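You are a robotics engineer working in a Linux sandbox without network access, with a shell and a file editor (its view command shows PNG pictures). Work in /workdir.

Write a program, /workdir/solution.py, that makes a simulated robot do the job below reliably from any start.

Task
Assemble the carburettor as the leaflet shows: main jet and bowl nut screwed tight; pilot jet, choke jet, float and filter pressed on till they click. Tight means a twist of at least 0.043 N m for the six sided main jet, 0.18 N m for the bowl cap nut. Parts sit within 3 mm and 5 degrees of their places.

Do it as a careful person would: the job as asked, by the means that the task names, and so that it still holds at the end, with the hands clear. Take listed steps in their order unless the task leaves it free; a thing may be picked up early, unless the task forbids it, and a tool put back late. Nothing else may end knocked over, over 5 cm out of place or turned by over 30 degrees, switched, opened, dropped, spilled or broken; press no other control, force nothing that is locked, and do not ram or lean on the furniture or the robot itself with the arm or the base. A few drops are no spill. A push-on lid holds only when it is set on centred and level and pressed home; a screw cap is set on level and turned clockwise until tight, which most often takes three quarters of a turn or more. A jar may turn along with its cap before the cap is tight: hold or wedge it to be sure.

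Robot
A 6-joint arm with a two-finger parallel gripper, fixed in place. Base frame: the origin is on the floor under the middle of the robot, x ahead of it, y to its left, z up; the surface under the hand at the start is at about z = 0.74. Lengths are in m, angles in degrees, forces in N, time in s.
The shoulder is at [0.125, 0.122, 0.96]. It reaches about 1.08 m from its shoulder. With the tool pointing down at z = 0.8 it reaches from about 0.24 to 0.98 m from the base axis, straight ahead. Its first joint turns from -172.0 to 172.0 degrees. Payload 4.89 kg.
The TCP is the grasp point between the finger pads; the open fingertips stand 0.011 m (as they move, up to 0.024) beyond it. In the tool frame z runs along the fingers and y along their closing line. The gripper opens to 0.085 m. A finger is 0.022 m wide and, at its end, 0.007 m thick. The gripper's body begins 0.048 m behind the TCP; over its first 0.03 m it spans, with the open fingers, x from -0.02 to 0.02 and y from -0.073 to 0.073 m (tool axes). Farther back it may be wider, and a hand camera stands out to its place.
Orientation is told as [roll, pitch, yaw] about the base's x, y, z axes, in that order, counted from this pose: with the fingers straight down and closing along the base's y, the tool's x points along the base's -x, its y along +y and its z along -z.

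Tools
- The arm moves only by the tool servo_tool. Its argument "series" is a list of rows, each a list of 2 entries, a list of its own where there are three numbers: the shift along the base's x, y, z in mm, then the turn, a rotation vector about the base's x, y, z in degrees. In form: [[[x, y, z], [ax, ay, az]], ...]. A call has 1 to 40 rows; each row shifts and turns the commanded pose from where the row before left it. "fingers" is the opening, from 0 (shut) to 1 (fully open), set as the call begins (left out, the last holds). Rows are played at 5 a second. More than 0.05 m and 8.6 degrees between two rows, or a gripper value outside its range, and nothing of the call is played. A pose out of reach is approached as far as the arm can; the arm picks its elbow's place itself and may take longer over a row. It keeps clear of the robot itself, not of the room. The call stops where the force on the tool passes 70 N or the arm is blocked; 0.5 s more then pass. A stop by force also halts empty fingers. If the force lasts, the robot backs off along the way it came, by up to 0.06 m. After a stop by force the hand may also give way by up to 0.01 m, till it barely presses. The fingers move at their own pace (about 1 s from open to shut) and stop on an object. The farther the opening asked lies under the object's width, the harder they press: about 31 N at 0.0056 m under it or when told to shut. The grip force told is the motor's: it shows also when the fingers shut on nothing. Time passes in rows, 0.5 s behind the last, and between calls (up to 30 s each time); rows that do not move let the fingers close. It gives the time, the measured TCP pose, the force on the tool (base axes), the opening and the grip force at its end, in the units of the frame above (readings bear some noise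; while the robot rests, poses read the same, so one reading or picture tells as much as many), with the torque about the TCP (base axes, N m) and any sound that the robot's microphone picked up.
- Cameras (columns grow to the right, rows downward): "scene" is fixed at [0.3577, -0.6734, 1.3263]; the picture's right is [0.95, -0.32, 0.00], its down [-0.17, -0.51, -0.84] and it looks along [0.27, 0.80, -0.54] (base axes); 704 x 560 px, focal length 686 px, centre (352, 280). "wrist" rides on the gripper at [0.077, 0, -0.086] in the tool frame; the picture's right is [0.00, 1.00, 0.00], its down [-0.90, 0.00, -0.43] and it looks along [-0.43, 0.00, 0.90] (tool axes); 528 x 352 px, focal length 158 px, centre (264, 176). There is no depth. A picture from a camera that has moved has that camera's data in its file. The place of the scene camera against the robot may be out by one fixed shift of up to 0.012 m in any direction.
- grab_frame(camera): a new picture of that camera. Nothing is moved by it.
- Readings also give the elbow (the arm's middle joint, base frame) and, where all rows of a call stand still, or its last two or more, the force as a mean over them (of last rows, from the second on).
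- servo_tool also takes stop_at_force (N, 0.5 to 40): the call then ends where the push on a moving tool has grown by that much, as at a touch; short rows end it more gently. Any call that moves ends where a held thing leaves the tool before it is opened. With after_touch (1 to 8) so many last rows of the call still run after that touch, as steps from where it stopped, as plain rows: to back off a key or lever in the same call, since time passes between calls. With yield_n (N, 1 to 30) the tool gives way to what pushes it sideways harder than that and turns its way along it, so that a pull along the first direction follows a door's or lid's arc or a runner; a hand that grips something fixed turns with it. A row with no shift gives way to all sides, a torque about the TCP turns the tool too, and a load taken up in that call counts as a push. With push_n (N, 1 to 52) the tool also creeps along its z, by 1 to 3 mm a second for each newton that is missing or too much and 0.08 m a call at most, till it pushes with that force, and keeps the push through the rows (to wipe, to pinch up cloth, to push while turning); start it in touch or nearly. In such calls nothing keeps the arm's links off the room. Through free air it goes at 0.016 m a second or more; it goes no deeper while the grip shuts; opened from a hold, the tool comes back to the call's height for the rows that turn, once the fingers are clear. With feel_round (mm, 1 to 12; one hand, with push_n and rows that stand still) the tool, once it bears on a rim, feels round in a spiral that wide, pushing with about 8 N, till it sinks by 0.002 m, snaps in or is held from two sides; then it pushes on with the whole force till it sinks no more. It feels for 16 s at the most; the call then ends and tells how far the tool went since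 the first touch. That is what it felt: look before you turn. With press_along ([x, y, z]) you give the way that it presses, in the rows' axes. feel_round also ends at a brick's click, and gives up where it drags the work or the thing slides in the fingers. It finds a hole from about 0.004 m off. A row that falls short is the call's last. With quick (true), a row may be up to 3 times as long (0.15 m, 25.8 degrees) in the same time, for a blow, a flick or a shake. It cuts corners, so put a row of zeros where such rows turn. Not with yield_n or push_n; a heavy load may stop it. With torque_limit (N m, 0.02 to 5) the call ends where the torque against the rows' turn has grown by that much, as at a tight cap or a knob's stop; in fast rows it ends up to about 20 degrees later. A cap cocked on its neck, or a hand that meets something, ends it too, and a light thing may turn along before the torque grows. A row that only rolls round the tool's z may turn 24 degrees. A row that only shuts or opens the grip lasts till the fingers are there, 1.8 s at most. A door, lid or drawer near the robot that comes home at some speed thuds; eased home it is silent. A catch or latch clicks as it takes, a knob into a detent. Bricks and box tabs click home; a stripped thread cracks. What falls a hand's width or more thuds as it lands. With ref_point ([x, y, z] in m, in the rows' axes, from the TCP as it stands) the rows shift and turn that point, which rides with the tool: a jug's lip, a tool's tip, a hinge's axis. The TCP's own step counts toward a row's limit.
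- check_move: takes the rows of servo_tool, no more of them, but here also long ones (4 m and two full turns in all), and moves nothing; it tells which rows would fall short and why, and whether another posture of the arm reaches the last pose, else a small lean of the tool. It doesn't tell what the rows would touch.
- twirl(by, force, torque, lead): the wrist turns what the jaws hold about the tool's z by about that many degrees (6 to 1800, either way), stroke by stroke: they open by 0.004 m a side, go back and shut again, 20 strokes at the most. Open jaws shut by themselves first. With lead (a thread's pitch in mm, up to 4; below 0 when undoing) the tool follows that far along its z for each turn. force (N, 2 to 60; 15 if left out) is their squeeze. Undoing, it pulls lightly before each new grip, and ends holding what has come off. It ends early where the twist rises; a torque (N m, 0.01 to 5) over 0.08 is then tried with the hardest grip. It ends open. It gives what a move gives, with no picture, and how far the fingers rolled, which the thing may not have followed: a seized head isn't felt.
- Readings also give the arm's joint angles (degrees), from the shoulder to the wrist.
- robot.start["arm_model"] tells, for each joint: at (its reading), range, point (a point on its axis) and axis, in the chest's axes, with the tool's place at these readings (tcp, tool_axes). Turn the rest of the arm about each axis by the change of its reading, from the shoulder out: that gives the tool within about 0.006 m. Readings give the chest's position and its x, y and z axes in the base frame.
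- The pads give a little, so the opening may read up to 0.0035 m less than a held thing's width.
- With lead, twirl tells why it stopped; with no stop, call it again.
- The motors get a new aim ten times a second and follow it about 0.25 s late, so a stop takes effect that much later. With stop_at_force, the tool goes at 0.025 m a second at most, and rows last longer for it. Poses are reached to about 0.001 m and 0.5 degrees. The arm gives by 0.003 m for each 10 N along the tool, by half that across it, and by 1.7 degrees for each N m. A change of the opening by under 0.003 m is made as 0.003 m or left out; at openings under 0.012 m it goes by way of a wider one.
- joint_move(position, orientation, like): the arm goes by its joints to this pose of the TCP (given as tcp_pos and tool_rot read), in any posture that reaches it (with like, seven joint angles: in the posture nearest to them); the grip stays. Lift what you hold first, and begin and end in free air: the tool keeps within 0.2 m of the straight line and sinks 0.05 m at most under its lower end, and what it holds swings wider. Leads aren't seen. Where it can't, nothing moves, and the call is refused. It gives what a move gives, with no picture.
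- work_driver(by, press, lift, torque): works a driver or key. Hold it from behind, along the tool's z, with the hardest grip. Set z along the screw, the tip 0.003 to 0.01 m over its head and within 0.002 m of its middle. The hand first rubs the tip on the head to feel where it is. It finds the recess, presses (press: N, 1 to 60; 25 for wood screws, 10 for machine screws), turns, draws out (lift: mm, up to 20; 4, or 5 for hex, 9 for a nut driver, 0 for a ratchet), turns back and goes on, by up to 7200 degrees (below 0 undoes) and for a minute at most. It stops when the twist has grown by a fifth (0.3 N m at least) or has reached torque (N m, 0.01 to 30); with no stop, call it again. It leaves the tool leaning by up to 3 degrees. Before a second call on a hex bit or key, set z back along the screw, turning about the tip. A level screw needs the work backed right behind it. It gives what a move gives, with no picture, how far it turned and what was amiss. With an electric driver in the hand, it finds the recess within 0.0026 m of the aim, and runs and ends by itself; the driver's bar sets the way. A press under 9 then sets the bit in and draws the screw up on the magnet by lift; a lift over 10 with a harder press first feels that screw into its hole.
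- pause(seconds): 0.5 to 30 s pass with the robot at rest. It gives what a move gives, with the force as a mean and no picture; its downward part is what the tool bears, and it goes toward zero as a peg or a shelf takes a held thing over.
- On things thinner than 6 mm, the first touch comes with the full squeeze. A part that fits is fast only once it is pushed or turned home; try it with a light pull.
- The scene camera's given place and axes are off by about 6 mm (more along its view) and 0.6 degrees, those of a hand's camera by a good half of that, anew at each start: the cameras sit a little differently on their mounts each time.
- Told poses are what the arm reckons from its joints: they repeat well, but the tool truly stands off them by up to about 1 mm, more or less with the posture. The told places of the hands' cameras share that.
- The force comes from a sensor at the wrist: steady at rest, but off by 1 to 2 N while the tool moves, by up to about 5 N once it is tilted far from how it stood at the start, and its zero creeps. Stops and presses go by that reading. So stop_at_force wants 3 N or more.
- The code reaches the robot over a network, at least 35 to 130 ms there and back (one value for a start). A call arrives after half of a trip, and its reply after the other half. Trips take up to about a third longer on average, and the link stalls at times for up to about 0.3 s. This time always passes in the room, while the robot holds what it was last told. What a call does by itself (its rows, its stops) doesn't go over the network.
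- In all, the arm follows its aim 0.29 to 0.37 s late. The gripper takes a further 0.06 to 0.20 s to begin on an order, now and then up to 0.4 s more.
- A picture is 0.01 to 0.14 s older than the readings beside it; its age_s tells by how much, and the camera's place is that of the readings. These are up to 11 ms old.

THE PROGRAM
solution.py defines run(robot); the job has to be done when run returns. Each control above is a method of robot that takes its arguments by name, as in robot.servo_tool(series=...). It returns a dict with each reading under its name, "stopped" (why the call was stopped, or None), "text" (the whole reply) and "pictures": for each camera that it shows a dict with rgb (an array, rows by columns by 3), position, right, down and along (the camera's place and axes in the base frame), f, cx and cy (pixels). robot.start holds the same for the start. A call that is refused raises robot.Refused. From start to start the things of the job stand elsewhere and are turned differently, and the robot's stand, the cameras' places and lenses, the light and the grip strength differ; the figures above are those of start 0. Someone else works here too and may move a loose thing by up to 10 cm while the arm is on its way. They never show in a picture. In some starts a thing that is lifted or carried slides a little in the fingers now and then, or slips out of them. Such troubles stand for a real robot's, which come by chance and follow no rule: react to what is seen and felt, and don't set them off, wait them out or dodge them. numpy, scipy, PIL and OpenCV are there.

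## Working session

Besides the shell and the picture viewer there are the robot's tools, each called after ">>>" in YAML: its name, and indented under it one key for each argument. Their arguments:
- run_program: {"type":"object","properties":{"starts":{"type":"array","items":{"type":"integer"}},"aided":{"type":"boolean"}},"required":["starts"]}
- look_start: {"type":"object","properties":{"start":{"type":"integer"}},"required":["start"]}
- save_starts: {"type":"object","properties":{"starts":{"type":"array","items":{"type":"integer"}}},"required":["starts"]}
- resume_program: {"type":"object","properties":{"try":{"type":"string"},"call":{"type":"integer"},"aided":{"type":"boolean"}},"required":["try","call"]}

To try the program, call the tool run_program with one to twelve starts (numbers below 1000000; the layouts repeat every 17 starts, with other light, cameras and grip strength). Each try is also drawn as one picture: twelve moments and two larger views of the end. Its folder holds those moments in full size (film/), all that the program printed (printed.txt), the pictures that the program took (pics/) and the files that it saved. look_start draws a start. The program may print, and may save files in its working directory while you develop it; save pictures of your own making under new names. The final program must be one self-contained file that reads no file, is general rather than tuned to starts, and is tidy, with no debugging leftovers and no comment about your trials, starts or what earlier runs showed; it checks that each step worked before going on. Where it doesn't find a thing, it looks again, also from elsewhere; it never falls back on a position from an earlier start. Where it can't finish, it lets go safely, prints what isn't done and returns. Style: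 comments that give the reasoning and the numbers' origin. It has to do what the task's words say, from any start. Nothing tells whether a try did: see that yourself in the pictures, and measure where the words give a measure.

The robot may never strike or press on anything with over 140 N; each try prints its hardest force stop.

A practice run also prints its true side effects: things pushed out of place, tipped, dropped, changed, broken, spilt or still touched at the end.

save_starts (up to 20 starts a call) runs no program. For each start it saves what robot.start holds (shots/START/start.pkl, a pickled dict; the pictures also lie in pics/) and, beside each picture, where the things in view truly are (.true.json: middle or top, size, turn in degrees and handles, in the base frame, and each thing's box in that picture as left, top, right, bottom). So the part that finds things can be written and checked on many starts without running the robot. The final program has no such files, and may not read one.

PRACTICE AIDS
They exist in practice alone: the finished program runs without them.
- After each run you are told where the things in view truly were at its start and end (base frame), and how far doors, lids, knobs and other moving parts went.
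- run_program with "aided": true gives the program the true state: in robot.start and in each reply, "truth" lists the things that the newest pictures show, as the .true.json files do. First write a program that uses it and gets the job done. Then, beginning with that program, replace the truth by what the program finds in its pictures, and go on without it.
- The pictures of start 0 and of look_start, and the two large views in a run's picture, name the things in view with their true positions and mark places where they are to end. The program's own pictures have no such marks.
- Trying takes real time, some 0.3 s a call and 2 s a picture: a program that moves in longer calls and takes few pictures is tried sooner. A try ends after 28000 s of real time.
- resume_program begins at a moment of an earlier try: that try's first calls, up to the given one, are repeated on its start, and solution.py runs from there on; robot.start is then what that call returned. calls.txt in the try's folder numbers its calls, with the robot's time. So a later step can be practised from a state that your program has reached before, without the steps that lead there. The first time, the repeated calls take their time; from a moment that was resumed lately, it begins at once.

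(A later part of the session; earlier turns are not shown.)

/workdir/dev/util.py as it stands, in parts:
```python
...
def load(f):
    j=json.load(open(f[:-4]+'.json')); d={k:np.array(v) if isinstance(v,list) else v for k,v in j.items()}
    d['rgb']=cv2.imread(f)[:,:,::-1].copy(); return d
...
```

View /workdir/start0/pics/000_scene.png

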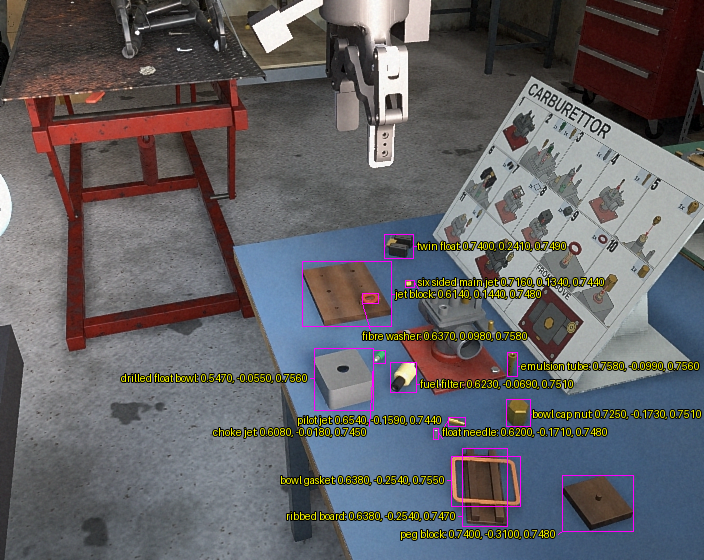

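```bash
cd /workdir && cat dev/base0.py dev/fitlib.py dev/m2.py dev/m4.py dev/util.py dev/mont.py; cat solution.py; ls runs
```

```text
import numpy as np, pickle, time, cv2
from scipy.spatial.transform import Rotation as Rot
R0 = np.diag([-1., 1., -1.])
def rz(a): return Rot.from_euler('z', a, degrees=True).as_matrix()
def ry(a): return Rot.from_euler('y', a, degrees=True).as_matrix()
def rx(a): return Rot.from_euler('x', a, degrees=True).as_matrix()
def pose(r):
    return np.array(r['tcp_pos'], float), Rot.from_euler('xyz', r['tool_rot'], degrees=True).as_matrix() @ R0
class A:
    def __init__(s, robot):
        s.r = robot; s.last = robot.start; s.shots = []
    def go(s, p, R, **k):
        p0, Ra = pose(s.last)
        d = (np.array(p) - p0) * 1000
        w = Rot.from_matrix(R @ Ra.T).as_rotvec(degrees=True)
        n = int(max(np.ceil(np.linalg.norm(d) / 45), np.ceil(np.linalg.norm(w) / 8), 1))
        s.last = s.r.servo_tool(series=[[list(d / n), list(w / n)]] * n + [[[0,0,0],[0,0,0]]], **k)
        return s.last
    def snap(s, cam='wrist'):
        r = s.r.grab_frame(camera=cam)
        s.shots.append(r)
        pickle.dump(s.shots, open('shots.pkl', 'wb'))
        return r
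CAM = np.array([0.077, 0, -0.086])
def campose(target, dist, az, elev, off=35.):
    """tool pose whose camera sees target at `off` deg above the picture centre, from azimuth az (direction of looking), elevation elev"""
    d = rz(az) @ np.array([np.cos(np.radians(elev)), 0, -np.sin(np.radians(elev))])
    c = np.array(target) - dist * d
    tilt = (90 - elev) + off - 25.5     # tool z from vertical, toward az
    R = rz(az) @ ry(-tilt) @ R0
    return c - R @ CAM, R
def hop(a, p, R, z=0.97):
    p0, Ra = pose(a.last)
    if p0[2] < z: a.go([p0[0], p0[1], z], Ra)
    a.go([p[0], p[1], max(z, p[2])], R)
    a.go(p, R, stop_at_force=10) if 0 else a.go(p, R)
    return a.last
def handpts(w=0.085):
    P=[]
    def box(x0,x1,y0,y1,z0,z1):
        for x in np.linspace(x0,x1,3):
            for y in np.linspace(y0,y1,3):
                for z in np.linspace(z0,z1,3): P.append([x,y,z])
    box(-11,11,42,52,-25,12); box(-11,11,-52,-42,-25,12); box(-20,20,-73,73,-80,-25); box(-40,40,-40,40,-200,-65); box(50,100,-22,22,-125,-75); box(-62,-38,-20,20,-150,-90); box(-60,60,-60,60,-300,-190)
    return np.array(P)/1000
HP=handpts()
def clear(p,R,body=(0.695,-0.02)):
    Q=HP@R.T+p
    c=Q[:,2].min()-0.775
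    n=np.array([-np.sin(np.radians(55)),0,np.cos(np.radians(55))])
    m=(Q[:,1]>-0.18)&(Q[:,1]<0.28)|(Q[:,1]<-0.33)
    if m.any(): c=min(c,((Q[m]-[0.80,0,0.74])@n).min())
    d=np.maximum(np.abs(Q-[body[0],body[1],0.74])-[0.045,0.06,0.125],0)
    return min(c,np.linalg.norm(d,axis=1).min())
import sys; sys.path.insert(0,'/workdir/src')
from a_geom import *
import json
class V:
    def __init__(s,f):
        j=json.load(open(f[:-4]+'.json')); s.name=f
        s.T=np.eye(4); s.T[:3,:3]=Rotation.from_matrix(np.column_stack([j['right'],j['down'],j['along']])).as_matrix(); s.T[:3,3]=np.array(j['position'])*1000
        s.f=j['f']; s.c=np.array([j['cx'],j['cy']])-0.5
        s.rgb=cv2.imread(f)[:,:,::-1].copy(); s.img=cv2.GaussianBlur(s.rgb.astype(np.float32),(0,0),0.5)
    def proj(s,q): return s.c+s.f*q[:,:2]/q[:,2:]
def find_edges(img,uv,n,reach):
    steps=np.arange(-reach-1,reach+1.01,0.5)
    t=n[:,::-1]*(1,-1)
    prof=0
    for k in (-0.7,0,0.7):
        at=((uv+k*t)[:,None]+steps[:,None]*n[:,None]).astype(np.float32)
        prof=prof+cv2.remap(img,at[...,0],at[...,1],cv2.INTER_CUBIC,borderMode=cv2.BORDER_REPLICATE)/3
    g=norm(prof[:,2:]-prof[:,:-2]); st=steps[1:-1]
    peak=(g[:,1:-1]>=g[:,:-2])&(g[:,1:-1]>g[:,2:])
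    sc=np.where(peak,np.sqrt(g[:,1:-1])*np.exp(-0.5*(st[1:-1]/(0.6*reach))**2),0)
    k=sc.argmax(1)+1; i=np.arange(len(uv))
    a,b,c=g[i,k-1],g[i,k],g[i,k+1]
    off=st[k]+0.25*(a-c)/np.minimum(a-2*b+c,-1e-6)
    return np.where(sc.max(1)>0,off,0),np.where(sc.max(1)>0,b,0)
def measure(v,sh,Tco,reach):
    idx=sh.seen_edges(inv(Tco)[:3,3]); q=apply(Tco,sh.points[idx]); ok=q[:,2]>20; idx,q=idx[ok],q[ok]
    uv=v.proj(q); t=v.proj(q+0.1*sh.tangents[idx]@Tco[:3,:3].T)-uv; L=norm(t)
    n=t[:,::-1]*(1,-1)/L[:,None]
    ok=(uv>3).all(1)&(uv<np.array(v.rgb.shape[1::-1])-4).all(1)&(L*q[:,2]/v.f>0.03)
    idx,uv,n=idx[ok],uv[ok],n[ok]
    if len(idx)==0: return idx,uv,n,np.zeros(0)
    off,g=find_edges(v.img,uv,n,reach)
    return idx,uv+off[:,None]*n,n,np.clip((g-4)/16,0,1)
def overlay(v,sh,Tco,S=4,pad=10,size=None):
    idx=sh.seen_edges(inv(Tco)[:3,3]); q=apply(Tco,sh.points[idx]); uv=v.proj(q[q[:,2]>20])
    lo=np.clip(uv.min(0)-pad,0,None).astype(int); hi=np.minimum(uv.max(0)+pad,v.rgb.shape[1::-1]).astype(int)
    if (hi-lo).min()<2: return np.zeros((10,10,3),np.uint8)
    if size: S=size/max(hi-lo)
    im=cv2.resize(v.rgb[lo[1]:hi[1],lo[0]:hi[0],::-1],None,fx=S,fy=S,interpolation=cv2.INTER_CUBIC)
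    for p in (uv-lo+0.5)*S-0.5: cv2.circle(im,tuple(np.round(p).astype(int)),0,(0,255,0) ,-1)
    return im
def fit(build,par,fixed,views,Tobj,H,reaches,spacing=1.0,sig=(0.5,0.1),freeobj=(0,1,2,5),freeH=True,verbose=True):
    """par: dict of shape parameters. Tobj: list of object poses per view index groups -> single pose"""
    names=[k for k in par if k not in fixed]; par=dict(par); p0=dict(par)
    E=[np.zeros(6) for v in views]; nv=len(views); NP=len(names)
    for reach in reaches:
        sh=Shape(build(par),spacing)
        C0=sh.corners; dC=[(np.vstack([c for _,c in build({**par,k:par[k]+0.01})])-C0)/0.01 for k in names]
        N=NP+12+6*nv; A=np.zeros((N,N)); b=np.zeros(N); rr=[]
        for vi,v in enumerate(views):
            Tc=v.T@H@twist(E[vi]); Tco=inv(Tc)@Tobj
            idx,uv,n,w=measure(v,sh,Tco,reach)
            if len(idx)==0: continue
            P=sh.points[idx]; f=lambda T,P=P:((v.proj(apply(T,P))-uv)*n).sum(1)
            r=f(Tco); J=np.zeros((len(r),N)); e=sh.ends[idx]; pa=sh.part[idx][:,None]
            for k in range(NP): J[:,k]=(f(Tco,P+0.01*(dC[k][e[:,0]]*(1-pa)+dC[k][e[:,1]]*pa))-r)/0.01
            for k in range(6):
                d=np.zeros(6); d[k]=0.01
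                if k in freeobj: J[:,NP+k]=(f(inv(Tc)@shift(*Tobj[:3,3])@twist(d)@shift(*-Tobj[:3,3])@Tobj)-r)/0.01
                J[:,NP+12+6*vi+k]=(f(inv(twist(d))@Tco)-r)/0.01
                if freeH: J[:,NP+6+k]=J[:,NP+12+6*vi+k]
            w=w/(1+(r/(0.2*reach+0.05))**2)/0.5**2
            A+=J.T@(J*w[:,None]); b-=J.T@(r*w); rr.append(np.sqrt((w*r*r).sum()/w.sum()))
        pri=np.r_[np.full(NP,1/2**2),np.full(6,1e-3),np.full(3,1/10**2),np.full(3,1/2**2),np.tile(np.repeat([1/sig[0]**2,1/sig[1]**2],3),nv)]
        cur=np.r_[[par[k]-p0[k] for k in names],np.zeros(12),np.concatenate(E)]
        x=np.linalg.solve(A+np.diag(pri),b-pri*cur)
        for k,nm in enumerate(names): par[nm]+=x[k]
        Tobj=shift(*Tobj[:3,3])@twist(x[NP:NP+6])@shift(*-Tobj[:3,3])@Tobj; H=H@twist(x[NP+6:NP+12])
        for vi in range(nv): E[vi]=E[vi]+x[NP+12+6*vi:NP+18+6*vi]
    if verbose:
        print('rms',np.round(rr,2)); print({k:round(float(v),2) for k,v in par.items()})
        print('obj',Tobj[:3,3].round(2),rotvec(Tobj).round(2),'H',H[:3,3].round(2),rotvec(H).round(3))
    return par,Tobj,H,E,Shape(build(par),spacing)
from fitlib import *
from mont import mont
import pickle
par=dict(px=49.,py=64.,pz=6.,bx=39.,by=54.,bz=9.5,br=5.5,fx=33.,fy=29.,fr=6.,fz0=73.,fz1=79.,dx=29.5,dy=25.5,dr=3.,dz=82.,
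 cx=-20.5,cy=-12.7,cr=5.5,cb=3.3,cz=93.,qx=-20.5,qy=12.7,qr=5.,qb=2.8,qz=93.,tr=7.,tb=4.6,tz=118.,sx=16.,sr=4.5,sb=2.8,sz=92.3,
 kx=25.,ky=17.,kw=4.,kt=1.6,ks=2.,kz=103.5,kb=98.,gx=26.,gy=-50.,gr=2.6,gz=86.,ax0=19.,ax1=33.,ay=-56.,az0=69.,az1=75.,
 r1=21.,y10=32.,y11=50.,r2=16.,y2=-50.,zb=50.)
def build(p):
    g=lambda *k:[p[i] for i in k]
    S=[('red',box(-p['px'],p['px'],-p['py'],p['py'],0,p['pz']))]
    S+=[('grey',rod(p['br'],p['pz'],p['bz'],a*p['bx'],b*p['by'],6)) for a in (-1,1) for b in (-1,1)]
    S+=[('grey',slab(outline(*g('fx','fy','fr')),p['fz0'],p['fz1'])),('grey',slab(outline(*g('dx','dy','dr')),p['fz1'],p['dz']))]
    for x,y,r,b,z in (g('cx','cy','cr','cb','cz'),g('qx','qy','qr','qb','qz'),[0,0]+g('tr','tb','tz'),[p['sx'],0]+g('sr','sb','sz')):
        S+=[('grey',rod(r,p['dz'],z,x,y)),('dark',rod(b,z-1,z+0.1,x,y))]
    for s in (-1,1):
        y0,y1=s*p['ky']-p['kt'],s*p['ky']+p['kt']
        S+=[('grey',box(p['kx']-p['kw'],p['kx']+p['kw'],y0,y1,p['dz'],p['kb'])),('grey',box(p['kx']-p['kw'],p['kx']-p['ks'],y0,y1,p['kb'],p['kz'])),('grey',box(p['kx']+p['ks'],p['kx']+p['kw'],y0,y1,p['kb'],p['kz']))]
    S+=[('brass',rod(p['gr'],p['az1'],p['gz'],p['gx'],p['gy'])),('grey',box(p['ax0'],p['ax1'],p['ay'],-20,p['az0'],p['az1']))]
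    lay=shift(z=p['zb'])@turn(x=-90)
    S+=[('grey',apply(lay,rod(p['r1'],p['y10'],p['y11'],sides=40))),('grey',apply(lay,rod(p['r2'],p['y2'],p['y10'],sides=40))),('grey',rod(17,p['pz'],70))]
    return S
if __name__=='__main__':
    views=[V(f'../runs/004_start0/pics/{i:03d}_wrist.png') for i in [27,32,37,42,47,52,57,62]]+[V(f'../runs/002_start0/pics/{i:03d}_wrist.png') for i in [4,6,18,23]]
    H=twist([-3.3,0.1,2.7,.47,-.05,-.19]); T=shift(699.9,-39.3,740)
    par,T,H,E,sh=fit(build,par,list(par),views,T,H,[4,4,3,3],1.5,sig=(1,.2))
    par,T,H,E,sh=fit(build,par,['pz'],views,T,H,[4,3,3,2,2,1.5,1.5,1,1,1],1.0,sig=(1,.2))
    print(np.round(E,2))
    pickle.dump((par,T,H,E),open('body.pkl','wb'))
    mont([overlay(v,sh,inv(v.T@H@twist(e))@T,size=620) for v,e in list(zip(views,E))[:6]],3,'../v/a.png')
from fitlib import *
from mont import mont
import glob,pickle,sys
H=twist([-3.74,.14,1.77,.485,.05,-.133])
def vs(l): return [V('../runs/%s_start0/pics/%s_wrist.png'%tuple(x.split('/'))) for x in l.split()]
def lying(x,y,r,yaw,L): return shift(x,y,740+r)@turn(z=yaw)@turn(y=-90)@shift(z=-L/2)
def stand(x,y,yaw=0,z=740): return shift(x,y,z)@turn(z=yaw)
J={}
J['choke']=(lambda p:[('steel',lathe([(p['r0']-.5,0),(p['r0'],.5),(p['r0'],p['z1'])])),('green',rod(p['r1'],p['z1'],p['z2']))],dict(r0=2.8,z1=8.,r1=5.,z2=19.),[],'003/042 003/037 004/062 004/057 004/052 004/032 002/018 002/006',lying(608,-18,5,-142,19))
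J['pilot']=(lambda p:[('brass',lathe([(p['r0']-.5,0),(p['r0'],.5),(p['r0'],p['z1'])])),('brass',rod(p['r1'],p['z1'],p['z2']))],dict(r0=2.,z1=8.,r1=4.,z2=19.),[],'004/072 004/082 004/067 004/027 003/072 004/047',lying(654,-159,4,-40,19))
J['main']=(lambda p:[('brass',lathe([(p['r0']-.4,0),(p['r0'],.4),(p['r0'],p['z1'])])),('brass',apply(turn(z=30),rod(p['r1'],p['z1'],p['z2'],sides=6)))],dict(r0=2.4,z1=4.5,r1=5.2,z2=13.),[],'004/112 004/102 004/126 004/057 003/052 002/006',lying(716,134,4.5,-11,13))
J['tube']=(lambda p:[('brass',rod(p['r0'],0,p['z1'])),('brass',rod(p['r1'],p['z1'],p['z2'])),('dark',rod(p['b'],p['z2']-1,p['z2']+.1))],dict(r0=3.6,z1=27.,r1=5.5,z2=32.,b=2.6),[],'004/077 004/082 002/018 002/023 004/052 004/027',stand(758,-99))
J['filter']=(lambda p:[('black',rod(p['r0'],0,p['z1'])),('cream',lathe([(p['r1']-p['c'],p['z1']),(p['r1'],p['z1']+p['d']),(p['r1'],p['z2']-p['d']),(p['r1']-p['c'],p['z2'])])),('white',rod(p['r2'],p['z2'],p['z3']))],dict(r0=6.,z1=15.,r1=11.,z2=42.,c=2.,d=2.,r2=3.,z3=52.),[],'003/042 004/032 004/062 002/018 002/006 002/004 004/052 002/023',lying(623,-69,11,-137,52))
J['needle']=(lambda p:[('steel',lathe([(p['r0'],0),(p['r1'],p['z1']),(p['r1'],p['z2']-.4),(p['r1']-.4,p['z2'])]))],dict(r0=1.,z1=3.,r1=2.4,z2=16.),[],'004/067 004/072 004/082 004/087',stand(620,-171))
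J['nut']=(lambda p:[('brass',lathe([(p['r'],0),(p['r'],p['z1']),(p['r2'],p['z2'])],sides=6))],dict(r=12.7,z1=21.5,r2=11.3,z2=23.),[],'004/077 004/067 002/006 002/004 004/047 004/092',stand(725,-173,-139))
J['washer']=(lambda p:[('red',c) for c in ring(rod(p['r'],0,1)[:24,:2],rod(p['b'],0,1)[:24,:2],0,p['h'])],dict(r=12.,b=7.4,h=2.),[],'004/102 004/057 003/052 003/037 002/006 002/004',stand(637,98,0,757))
J['gasket']=(lambda p:[('orange',c) for c in ring(outline(p['x'],p['y'],p['r']),outline(p['x']-p['w'],p['y']-p['w'],p['ri']),0,p['h'])],dict(x=30.,y=34.,r=7.,w=4.,ri=3.,h=1.5),[],'004/082 004/087 002/006 002/004 002/009 004/062',stand(638,-254,-113,754))
J['bowl']=(lambda p:[('grey',slab(outline(p['x'],p['y'],p['r']),0,p['h'])),('dark',rod(p['b'],p['h']-1,p['h']+.1))],dict(x=29.,y=33.,r=6.,b=7.5,h=31.),[],'004/097 002/002 002/016 002/018 002/023 002/006',stand(547,-55,2))
def fl(p):
    S=[]
    for s in (-1,1):
        b=lambda e,f:box(s*(p['x0']+e),s*(p['x1']-e),p['y0']+f,p['y1']-f,0,1)[::2,:2]
        o=outline((p['x1']-p['x0'])/2,(p['y1']-p['y0'])/2,2,3); i=outline((p['x1']-p['x0'])/2-1.2,(p['y1']-p['y0'])/2-1.2,1,3); c=np.array([s*(p['x0']+p['x1'])/2,(p['y0']+p['y1'])/2])
        S.append(('black',np.vstack([slab(o+c,p['z0']+1.2,p['z1']-1.2),slab(i+c,p['z0'],p['z1'])])))
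    S.append(('steel',apply(shift(0,p['py'],p['pz'])@turn(y=90),rod(p['pr'],-p['pl'],p['pl'],sides=16))))
    S.append(('brass',box(-p['bx'],p['bx'],p['by'],p['py'],p['bz']-1,p['bz'])))
    return S
J['float']=(fl,dict(x0=9.,x1=22.,y0=-20.,y1=10.,z0=0.,z1=19.,py=18.,pz=6.,pr=1.6,pl=23.,bx=13.,by=3.,bz=6.5),['z0','py'],'004/116 004/121 004/126 004/130 002/009',stand(740,241,53))
out={};ims=[]
for n in sys.argv[1:] or J:
    b,p,fx,l,T=J[n]; v=vs(l); print('==',n)
    fo=(0,1,5) if n not in('washer','gasket') else (0,1,2,5)
    p,T,_,E,sh=fit(b,p,list(p),v,T,H,[4,3,2],.7,sig=(.3,.02),freeobj=fo,freeH=False,verbose=False)
    p,T,_,E,sh=fit(b,p,fx,v,T,H,[3,3,2,2,2,1.5,1.5,1.5],.7,sig=(.25,.02),freeobj=fo,freeH=False)
    ims+=[overlay(x,sh,inv(x.T@H@twist(e))@T,size=260,pad=5) for x,e in list(zip(v,E))[:3]]
mont(ims,6,'../v/a.png')
import json, glob, cv2, numpy as np
from scipy.spatial.transform import Rotation as Rot
def load(f):
    j=json.load(open(f[:-4]+'.json')); d={k:np.array(v) if isinstance(v,list) else v for k,v in j.items()}
    d['rgb']=cv2.imread(f)[:,:,::-1].copy(); return d
def ray(d,u,v):
    r=d['right']*(u-d['cx'])/d['f']+d['down']*(v-d['cy'])/d['f']+d['along']; return r/np.linalg.norm(r)
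def tri(obs):
    A=np.zeros((3,3));b=np.zeros(3)
    for d,u,v in obs:
        r=ray(d,u,v);M=np.eye(3)-np.outer(r,r);A+=M;b+=M@d['position']
    return np.linalg.solve(A,b)
import sys, cv2, numpy as np
def mont(ims, cols, out):
    h=max(i.shape[0] for i in ims); w=max(i.shape[1] for i in ims)
    rows=(len(ims)+cols-1)//cols
    M=np.zeros((rows*h,cols*w,3),np.uint8)
    for k,i in enumerate(ims):
        M[k//cols*h:k//cols*h+i.shape[0],k%cols*w:k%cols*w+i.shape[1]]=i
    cv2.imwrite(out,M)
if __name__=='__main__':
    # out cols scale crop(x0,y0,x1,y1|-) files
    out,cols,sc,crop=sys.argv[1],int(sys.argv[2]),float(sys.argv[3]),sys.argv[4]
    ims=[]
    for f in sys.argv[5:]:
        i=cv2.imread(f)
        if crop!='-':
            x0,y0,x1,y1=map(int,crop.split(',')); i=i[y0:y1,x0:x1]
        i=cv2.resize(i,None,fx=sc,fy=sc,interpolation=cv2.INTER_CUBIC if sc>1 else cv2.INTER_AREA)
        cv2.putText(i,f.split('/')[-1][:-4],(2,12),0,0.45,(0,255,255),1)
        ims.append(i)
    mont(ims,cols,out)
import numpy as np, pickle, time, cv2
from scipy.spatial.transform import Rotation as Rot
R0 = np.diag([-1., 1., -1.])
def rz(a): return Rot.from_euler('z', a, degrees=True).as_matrix()
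def ry(a): return Rot.from_euler('y', a, degrees=True).as_matrix()
def rx(a): return Rot.from_euler('x', a, degrees=True).as_matrix()
def pose(r):
    return np.array(r['tcp_pos'], float), Rot.from_euler('xyz', r['tool_rot'], degrees=True).as_matrix() @ R0
class A:
    def __init__(s, robot):
        s.r = robot; s.last = robot.start; s.shots = []
    def go(s, p, R, **k):
        p0, Ra = pose(s.last)
        d = (np.array(p) - p0) * 1000
        w = Rot.from_matrix(R @ Ra.T).as_rotvec(degrees=True)
        n = int(max(np.ceil(np.linalg.norm(d) / 45), np.ceil(np.linalg.norm(w) / 8), 1))
        s.last = s.r.servo_tool(series=[[list(d / n), list(w / n)]] * n + [[[0,0,0],[0,0,0]]], **k)
        return s.last
    def snap(s, cam='wrist'):
        r = s.r.grab_frame(camera=cam)
        s.shots.append(r)
        pickle.dump(s.shots, open('shots.pkl', 'wb'))
        return r
CAM = np.array([0.077, 0, -0.086])
def campose(target, dist, az, elev, off=35.):
    """tool pose whose camera sees target at `off` deg above the picture centre, from azimuth az (direction of looking), elevation elev"""
    d = rz(az) @ np.array([np.cos(np.radians(elev)), 0, -np.sin(np.radians(elev))])
    c = np.array(target) - dist * d
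    tilt = (90 - elev) + off - 25.5     # tool z from vertical, toward az
    R = rz(az) @ ry(-tilt) @ R0
    return c - R @ CAM, R
def hop(a, p, R, z=0.97):
    p0, Ra = pose(a.last)
    if p0[2] < z: a.go([p0[0], p0[1], z], Ra)
    a.go([p[0], p[1], max(z, p[2])], R)
    a.go(p, R, stop_at_force=10) if 0 else a.go(p, R)
    return a.last
def handpts(w=0.085):
    P=[]
    def box(x0,x1,y0,y1,z0,z1):
        for x in np.linspace(x0,x1,3):
            for y in np.linspace(y0,y1,3):
                for z in np.linspace(z0,z1,3): P.append([x,y,z])
    box(-11,11,42,52,-25,12); box(-11,11,-52,-42,-25,12); box(-20,20,-73,73,-80,-25); box(-40,40,-40,40,-200,-65); box(50,100,-22,22,-125,-75); box(-62,-38,-20,20,-150,-90); box(-60,60,-60,60,-300,-190)
    return np.array(P)/1000
HP=handpts()
def clear(p,R,body=(0.695,-0.02)):
    Q=HP@R.T+p
    c=Q[:,2].min()-0.775
    n=np.array([-np.sin(np.radians(55)),0,np.cos(np.radians(55))])
    m=(Q[:,1]>-0.18)&(Q[:,1]<0.28)|(Q[:,1]<-0.33)
    if m.any(): c=min(c,((Q[m]-[0.80,0,0.74])@n).min())
    d=np.maximum(np.abs(Q-[body[0],body[1],0.74])-[0.045,0.06,0.125],0)
    return min(c,np.linalg.norm(d,axis=1).min())
def run(robot):
    a = A(robot)
    Z=[[0,0,0],[0,0,0]]
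    rng=np.random.default_rng(0)
    for P0,R in (([560,200,900],R0),([660,0,900],rz(40)@ry(-45)@R0)):
        def sh(r):
            a.last=r
            w=Rot.from_matrix(pose(r)[1]@R.T).as_rotvec(degrees=True)
            return '%.0fs '%r['time']+' '.join('%4.1f'%v for v in np.array(r['tcp_pos'])*1000-P)+' ;'+' '.join('%4.1f'%v for v in w)
        def mv(d,w=(0,0,0),**k): return robot.servo_tool(series=[[list(d),list(w)],Z],**k)
        P=np.array(P0,float)
        print('go',sh(a.go(P/1000,R)))
        eul=Rot.from_matrix(R@R0.T).as_euler('xyz',degrees=True)
        for i in range(6):
            P=np.array(P0)+np.round(rng.uniform(-1,1,3)*(20 if i<2 else 1),1)
            try:
                r=robot.joint_move(position=list(P/1000),orientation=list(eul))
            except robot.Refused as e: print('ref',e); continue
            print('jm',sh(r),'|',sh(robot.pause(seconds=.5)),'|',sh(mv((0,0,-5),stop_at_force=5)),'|',sh(mv((0,0,-5),stop_at_force=5)))
    print(r['text'][-200:])
002_start0
003_start0
004_start0
005_start0
006_start0
007_start0
007_start13
008_start0
```

```bash
cd /workdir && python3 -c "
import pickle,json
s=pickle.load(open('shots/0/start.pkl','rb'))
for k,v in s.items():
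    if k!='pictures': print(k, v if k!='text' else '...')
print({k:{a:(b if a!='rgb' else b.shape) for a,b in v.items()} for k,v in s['pictures'].items()})
"; ls shots/0 shots/0/pics; cat shots/0/pics/*scene.true.json | head -c 1500
```

```text
stopped None
text ...
time 0.0
tcp_pos [0.5497, -0.1091, 1.0924]
tool_rot [0.0, 0.0, 0.1]
contact_force [0.0, 0.0, 0.0]
ft_torque [0.0, 0.0, 0.0]
gripper_width 0.085
grasp_force 0.0
joint angles [-28.1, -0.7, 0.0, 98.1, 97.5, 90.0, -28.1]
elbow [0.059, 0.0089, 1.3849]
chest position [0.0, 0.0001, 0.96]
chest axes [[1.0, 0.0004, 0.0], [-0.0004, 1.0, 0.0], [0.0, 0.0, 1.0]]
arm_model {'at': [-28.05, -0.69, 0.0, 98.11, 97.45, 90.03, -28.09], 'range': [[-170.0, 170.0], [-95.0, 112.0], [0.0, 0.0], [2.0, 164.0], [-66.0, 273.0], [-170.0, 170.0], [-175.0, 175.0]], 'point': [[0.06, 0.0, 0.0], [0.1249, 0.1218, 0.0], [0.1249, 0.1218, 0.0], [0.0587, 0.0086, 0.425], [0.4018, -0.1742, 0.3744], [0.4615, -0.0621, 0.3744], [0.5498, -0.1092, 0.2744]], 'axis': [[0.0, 0.0, 1.0], [0.4703, 0.8825, 0.0], [0.0, 0.0, 0.0], [0.4703, 0.8825, 0.0], [-0.4703, -0.8825, 0.0], [-0.8825, 0.4703, -0.0006], [0.0003, -0.0007, -1.0]], 'slides': [False, False, False, False, False, False, False], 'tcp': [0.5498, -0.1093, 0.1324], 'tool_axes': [[-1.0, -0.0006, -0.0003], [-0.0006, 1.0, -0.0007], [0.0003, -0.0007, -1.0]]}
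{'scene': {'position': array([ 0.3577, -0.6734,  1.3263]), 'right': array([ 0.9466, -0.3225,  0.    ]), 'down': array([-0.1732, -0.5085, -0.8435]), 'along': array([ 0.272 ,  0.7984, -0.5372]), 'f': 686.2, 'cx': 352.0, 'cy': 280.0, 'age_s': 0.058, 'rgb': (560, 704, 3)}, 'wrist': {'position': array([ 0.4729, -0.1088,  1.1788]), 'right': array([-0.001 ,  1.    , -0.0011]), 'down': array([0.9025, 0.0014, 0.4307]), 'along': array([ 4.307e-01, -6.000e-04, -9.025e-01]), 'f': 158.4, 'cx': 264.0, 'cy': 176.0, 'age_s': 0.04, 'rgb': (352, 528, 3)}}
shots/0:
pics
start.pkl

shots/0/pics:
000_scene.json
000_scene.png
000_scene.true.json
000_wrist.json
000_wrist.png
000_wrist.true.json
{"time_s": 0.0, "things": [{"name": "float needle", "centre": [0.62, -0.171, 0.748], "size": [0.005, 0.005, 0.016], "yaw": 69.0, "tilt": 0, "foot_top_z": [0.74, 0.756], "box": [433, 428, 438, 439]}, {"name": "emulsion tube", "centre": [0.758, -0.099, 0.756], "size": [0.011, 0.011, 0.032], "yaw": -44.0, "tilt": 0, "foot_top_z": [0.74, 0.772], "box": [507, 352, 517, 376]}, {"name": "bowl gasket", "centre": [0.638, -0.254, 0.755], "size": [0.06, 0.068, 0.002], "yaw": -113.0, "tilt": 0, "foot_top_z": [0.754, 0.755], "box": [451, 456, 520, 506]}, {"name": "drilled float bowl", "centre": [0.547, -0.055, 0.756], "size": [0.058, 0.066, 0.031], "yaw": 2.0, "tilt": 0, "foot_top_z": [0.74, 0.771], "box": [314, 348, 373, 410]}, {"name": "fibre washer", "centre": [0.637, 0.098, 0.758], "size": [0.024, 0.024, 0.002], "yaw": -92.0, "tilt": 0, "foot_top_z": [0.757, 0.759], "box": [362, 293, 378, 303]}, {"name": "pilot jet", "centre": [0.654, -0.159, 0.744], "size": [0.008, 0.008, 0.019], "yaw": -40.0, "tilt": 90, "foot_top_z": [0.74, 0.748], "box": [448, 417, 465, 426]}, {"name": "choke jet", "centre": [0.608, -0.018,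 0.745], "size": [0.01, 0.01, 0.019], "yaw": -142.0, "tilt": 90, "foot_top_z": [0.74, 0.75], "box": [373, 350, 385, 363]}, {"name": "six sided main jet", "centre": [0.716, 0.134, 0.744], "size": [0.009, 0.01, 0.013], "yaw": -11.0, "tilt": 90, "foot_top_z": [0.74, 0.749], "box": [405, 280, 414, 287]}, {"name": "twin float", "centre": [0.74, 0.241, 0.749], "size": [0.046, 0.04, 0.
```

```bash
cd /workdir && python3 dev/mont.py v/a.png 3 0.62 - $(for i in 1 2 3 4 5 6 7 8 9; do echo shots/$i/pics/000_scene.png; done) && python3 dev/mont.py v/b.png 3 0.62 - $(for i in 10 11 12 13 14 15 16; do echo shots/$i/pics/000_scene.png; done); ls runs/003_start0/pics | head -50
```

```text
000_scene.json
000_scene.png
000_wrist.json
000_wrist.png
003_wrist.json
003_wrist.png
007_wrist.json
007_wrist.png
010_wrist.json
010_wrist.png
014_wrist.json
014_wrist.png
017_wrist.json
017_wrist.png
021_wrist.json
021_wrist.png
024_wrist.json
024_wrist.png
028_wrist.json
028_wrist.png
031_wrist.json
031_wrist.png
037_wrist.json
037_wrist.png
042_wrist.json
042_wrist.png
047_wrist.json
047_wrist.png
052_wrist.json
052_wrist.png
057_wrist.json
057_wrist.png
062_wrist.json
062_wrist.png
067_wrist.json
067_wrist.png
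072_wrist.json
072_wrist.png
```

View /workdir/v/a.png

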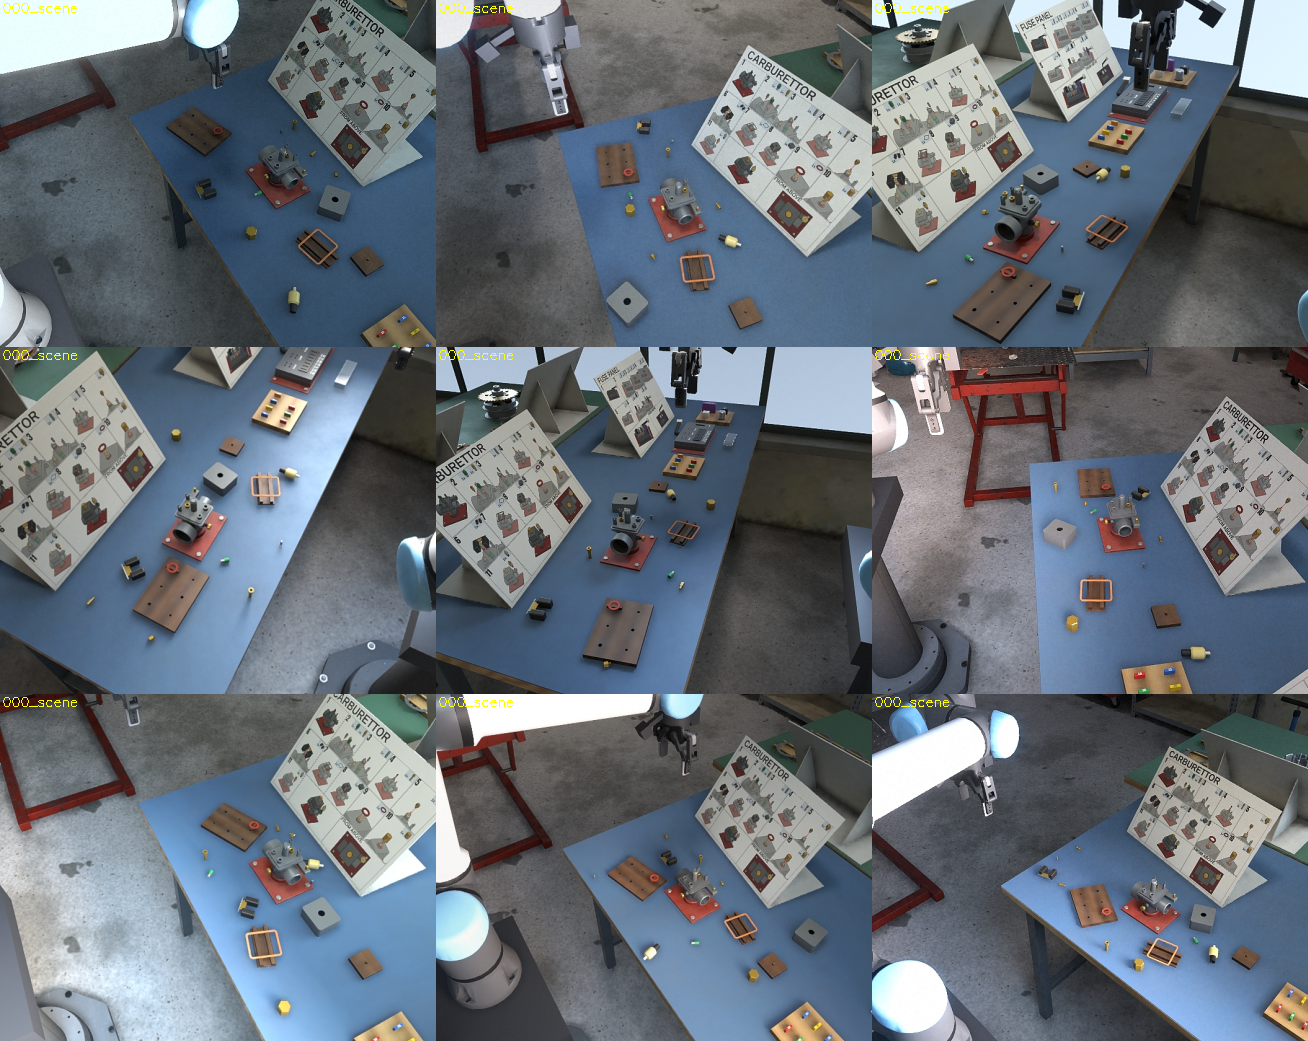

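View /workdir/v/b.png

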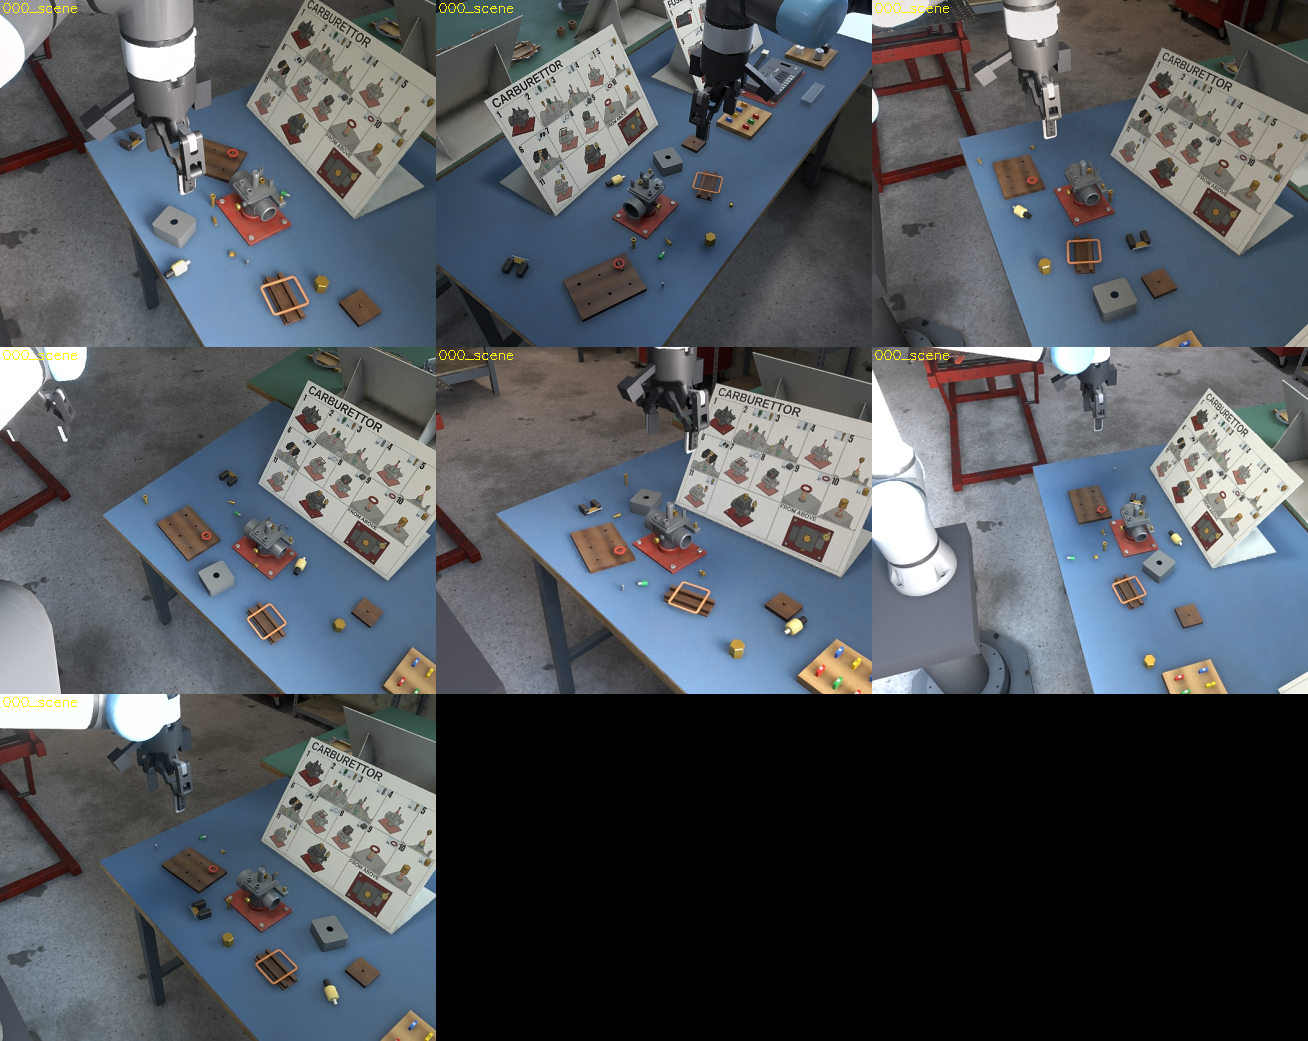

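```bash
cd /workdir && cat dev/m3.py && python3 - <<'E'
import pickle,sys
sys.path.insert(0,'dev')
r=pickle.load(open('dev/body2.pkl','rb'))
print({k:round(float(v),2) for k,v in r[0].items()})
import numpy as np
for i in range(17):
    s=pickle.load(open(f'shots/{i}/start.pkl','rb'))
    m=s['arm_model']; print(i,s['chest position'],np.round(s['chest axes'][0],3),s['tcp_pos'],s['tool_rot'],m['at'],m['point'][0])
E
```

```text
from m2 import *
import m2
par,T,H,E=pickle.load(open('body.pkl','rb'))
par.update(y11=55.,az0=66.,az1=74.,ay=-57.,r3=17.,r4=22.,z4=14.,hx0=-38.,hx1=-34.,hr=6.,bx1=-26.,br1=4.5,yc=28.)
def build(p):
    S=m2.build(p)[:-1]
    lay=shift(z=p['zb'])@turn(y=90)
    S+=[('grey',rod(p['r3'],p['z4'],60)),('red',rod(p['r4'],p['pz'],p['z4'],sides=40)),('brass',apply(lay,rod(p['hr'],p['hx0'],p['hx1'],sides=6))),('grey',apply(lay,rod(p['br1'],p['bx1'],-10))),('black',apply(lay,rod(3.,p['hx1'],p['bx1'])))]
    S+=[('grey',apply(shift(z=p['zb'])@turn(x=-90),lathe([(p['r2'],p['yc']),(p['r1'],p['y10'])],sides=40)))]
    return S
views=[V(f'../runs/004_start0/pics/{i:03d}_wrist.png') for i in [27,32,37,42,47,52,57,62]]+[V(f'../runs/002_start0/pics/{i:03d}_wrist.png') for i in [4,6,18,23]]+[V(f'../runs/003_start0/pics/{i:03d}_wrist.png') for i in [37,42,47,52,62,67,72]]
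par['fz1']=80
par,T,H,E,sh=fit(build,par,['fz1'],views,T,H,[3,3,2,2,1.5,1.5,1.5,1.5,1.2,1.2],1.0,sig=(.3,.05))
print(np.round(E,2))
pickle.dump((par,T,H,E),open('body2.pkl','wb'))
mont([overlay(v,sh,inv(v.T@H@twist(e))@T,size=620) for v,e in [list(zip(views,E))[i] for i in (3,4,9)]],3,'../v/a.png')
{'px': 49.75, 'py': 64.9, 'pz': 5.83, 'bx': 39.28, 'by': 54.16, 'bz': 10.1, 'br': 5.51, 'fx': 33.21, 'fy': 29.16, 'fr': 6.07, 'fz0': 74.94, 'fz1': 80.0, 'dx': 29.62, 'dy': 25.69, 'dr': 3.16, 'dz': 83.98, 'cx': -21.08, 'cy': -13.03, 'cr': 6.04, 'cb': 3.39, 'cz': 92.85, 'qx': -21.08, 'qy': 13.0, 'qr': 5.28, 'qb': 2.54, 'qz': 92.55, 'tr': 7.07, 'tb': 4.81, 'tz': 118.2, 'sx': 16.04, 'sr': 5.1, 'sb': 2.85, 'sz': 91.94, 'kx': 24.57, 'ky': 17.04, 'kw': 4.02, 'kt': 1.91, 'ks': 1.86, 'kz': 104.43, 'kb': 98.94, 'gx': 26.19, 'gy': -50.59, 'gr': 2.58, 'gz': 85.52, 'ax0': 19.28, 'ax1': 33.28, 'ay': -57.6, 'az0': 71.1, 'az1': 72.92, 'r1': 24.12, 'y10': 33.0, 'y11': 54.3, 'r2': 17.44, 'y2': -51.62, 'zb': 51.8, 'r3': 15.47, 'r4': 21.36, 'z4': 7.89, 'hx0': -39.1, 'hx1': -34.88, 'hr': 4.95, 'bx1': -26.21, 'br1': 4.74, 'yc': 26.96}
0 [0.0, 0.0001, 0.96] [1. 0. 0.] [0.5497, -0.1091, 1.0924] [0.0, 0.0, 0.1] [-28.05, -0.69, 0.0, 98.11, 97.45, 90.03, -28.09] [0.06, 0.0, 0.0]
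1 [-0.0, 0.0002, 0.9599] [1. 0. 0.] [0.5765, 0.1781, 1.0561] [0.0, 0.0, 0.0] [4.84, 6.34, 0.0, 96.07, 102.42, 90.0, 4.86] [0.06, 0.0, 0.0]
2 [0.0001, 0.0001, 0.9602] [1. 0. 0.] [0.5426, 0.1415, 1.1033] [0.0, 0.0, -0.1] [0.91, -0.73, 0.0, 96.56, 95.86, 90.01, 0.99] [0.06, 0.0, 0.0]
3 [0.0001, 0.0001, 0.9599] [1. 0. 0.] [0.4822, -0.121, 1.0933] [0.0, 0.0, 0.1] [-33.78, -9.66, 0.0, 106.06, 96.45, 90.01, -33.81] [0.06, 0.0, 0.0]
4 [0.0002, -0.0002, 0.9599] [1. 0. 0.] [0.3774, -0.2986, 1.0766] [0.0, -0.1, 0.0] [-61.25, -9.92, 0.0, 108.75, 98.91, 89.91, -61.24] [0.06, 0.0, 0.0]
5 [0.0002, -0.0001, 0.9601] [1. 0. 0.] [0.5437, -0.1364, 1.0988] [0.0, 0.0, 0.1] [-31.25, -0.7, 0.0, 97.18, 96.52, 90.01, -31.3] [0.06, 0.0, 0.0]
6 [0.0001, -0.0002, 0.9599] [1. 0. 0.] [0.3988, -0.1994, 1.1112] [-0.1, 0.1, 0.0] [-50.3, -16.63, 0.0, 108.67, 92.04, 90.17, -50.29] [0.06, 0.0, 0.0]
7 [-0.0001, 0.0001, 0.9599] [1. 0. 0.] [0.5257, 0.1949, 1.0893] [0.0, 0.0, 0.0] [7.31, -0.21, 0.0, 98.06, 97.83, 90.0, 7.35] [0.06, 0.0, 0.0]
8 [-0.0, 0.0001, 0.96] [1. 0. 0.] [0.6266, 0.1077, 1.0931] [0.1, 0.0, 0.0] [-2.73, 9.66, 0.0, 86.78, 96.48, 89.94, -2.69] [0.06, 0.0, 0.0]
9 [-0.0, -0.0001, 0.9602] [1. 0. 0.] [0.4216, 0.2853, 1.0835] [0.0, 0.0, 0.0] [21.32, -6.39, 0.0, 104.73, 98.31, 89.98, 21.35] [0.06, 0.0, 0.0]
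10 [0.0001, 0.0, 0.9601] [1. 0. 0.] [0.4465, -0.1737, 1.0524] [-0.1, -0.2, 0.0] [-42.71, -11.14, 0.0, 113.35, 102.43, 89.94, -42.65] [0.06, 0.0, 0.0]
11 [0.0, 0.0001, 0.96] [1. 0. 0.] [0.609, -0.0096, 1.0633] [0.0, 0.1, 0.0] [-15.15, 6.54, 0.0, 94.76, 101.22, 90.04, -15.15] [0.06, 0.0, 0.0]
12 [0.0, -0.0, 0.9599] [1. 0. 0.] [0.4969, -0.2006, 1.0335] [0.0, -0.1, 0.0] [-40.88, -2.04, 0.0, 108.23, 106.28, 89.94, -40.85] [0.06, 0.0, 0.0]
13 [0.0, -0.0001, 0.96] [1. 0. 0.] [0.5577, 0.057, 1.0997] [0.0, -0.1, 0.0] [-8.99, -0.95, 0.0, 97.29, 96.42, 90.01, -8.95] [0.06, 0.0, 0.0]
14 [0.0, 0.0, 0.96] [1. 0. 0.] [0.5473, -0.1475, 1.0429] [0.0, 0.0, 0.0] [-32.12, 1.6, 0.0, 103.18, 104.8, 90.02, -32.12] [0.06, 0.0, 0.0]
15 [-0.0, 0.0, 0.9599] [1. 0. 0.] [0.5299, 0.1803, 1.0299] [0.0, 0.1, 0.0] [5.54, 1.33, 0.0, 105.42, 106.7, 90.0, 5.55] [0.06, 0.0, 0.0]
16 [-0.0, 0.0002, 0.9601] [1. 0. 0.] [0.5514, 0.085, 1.045] [0.0, 0.0, 0.0] [-5.8, 0.14, 0.0, 104.33, 104.46, 90.0, -5.81] [0.06, 0.0, 0.0]
```

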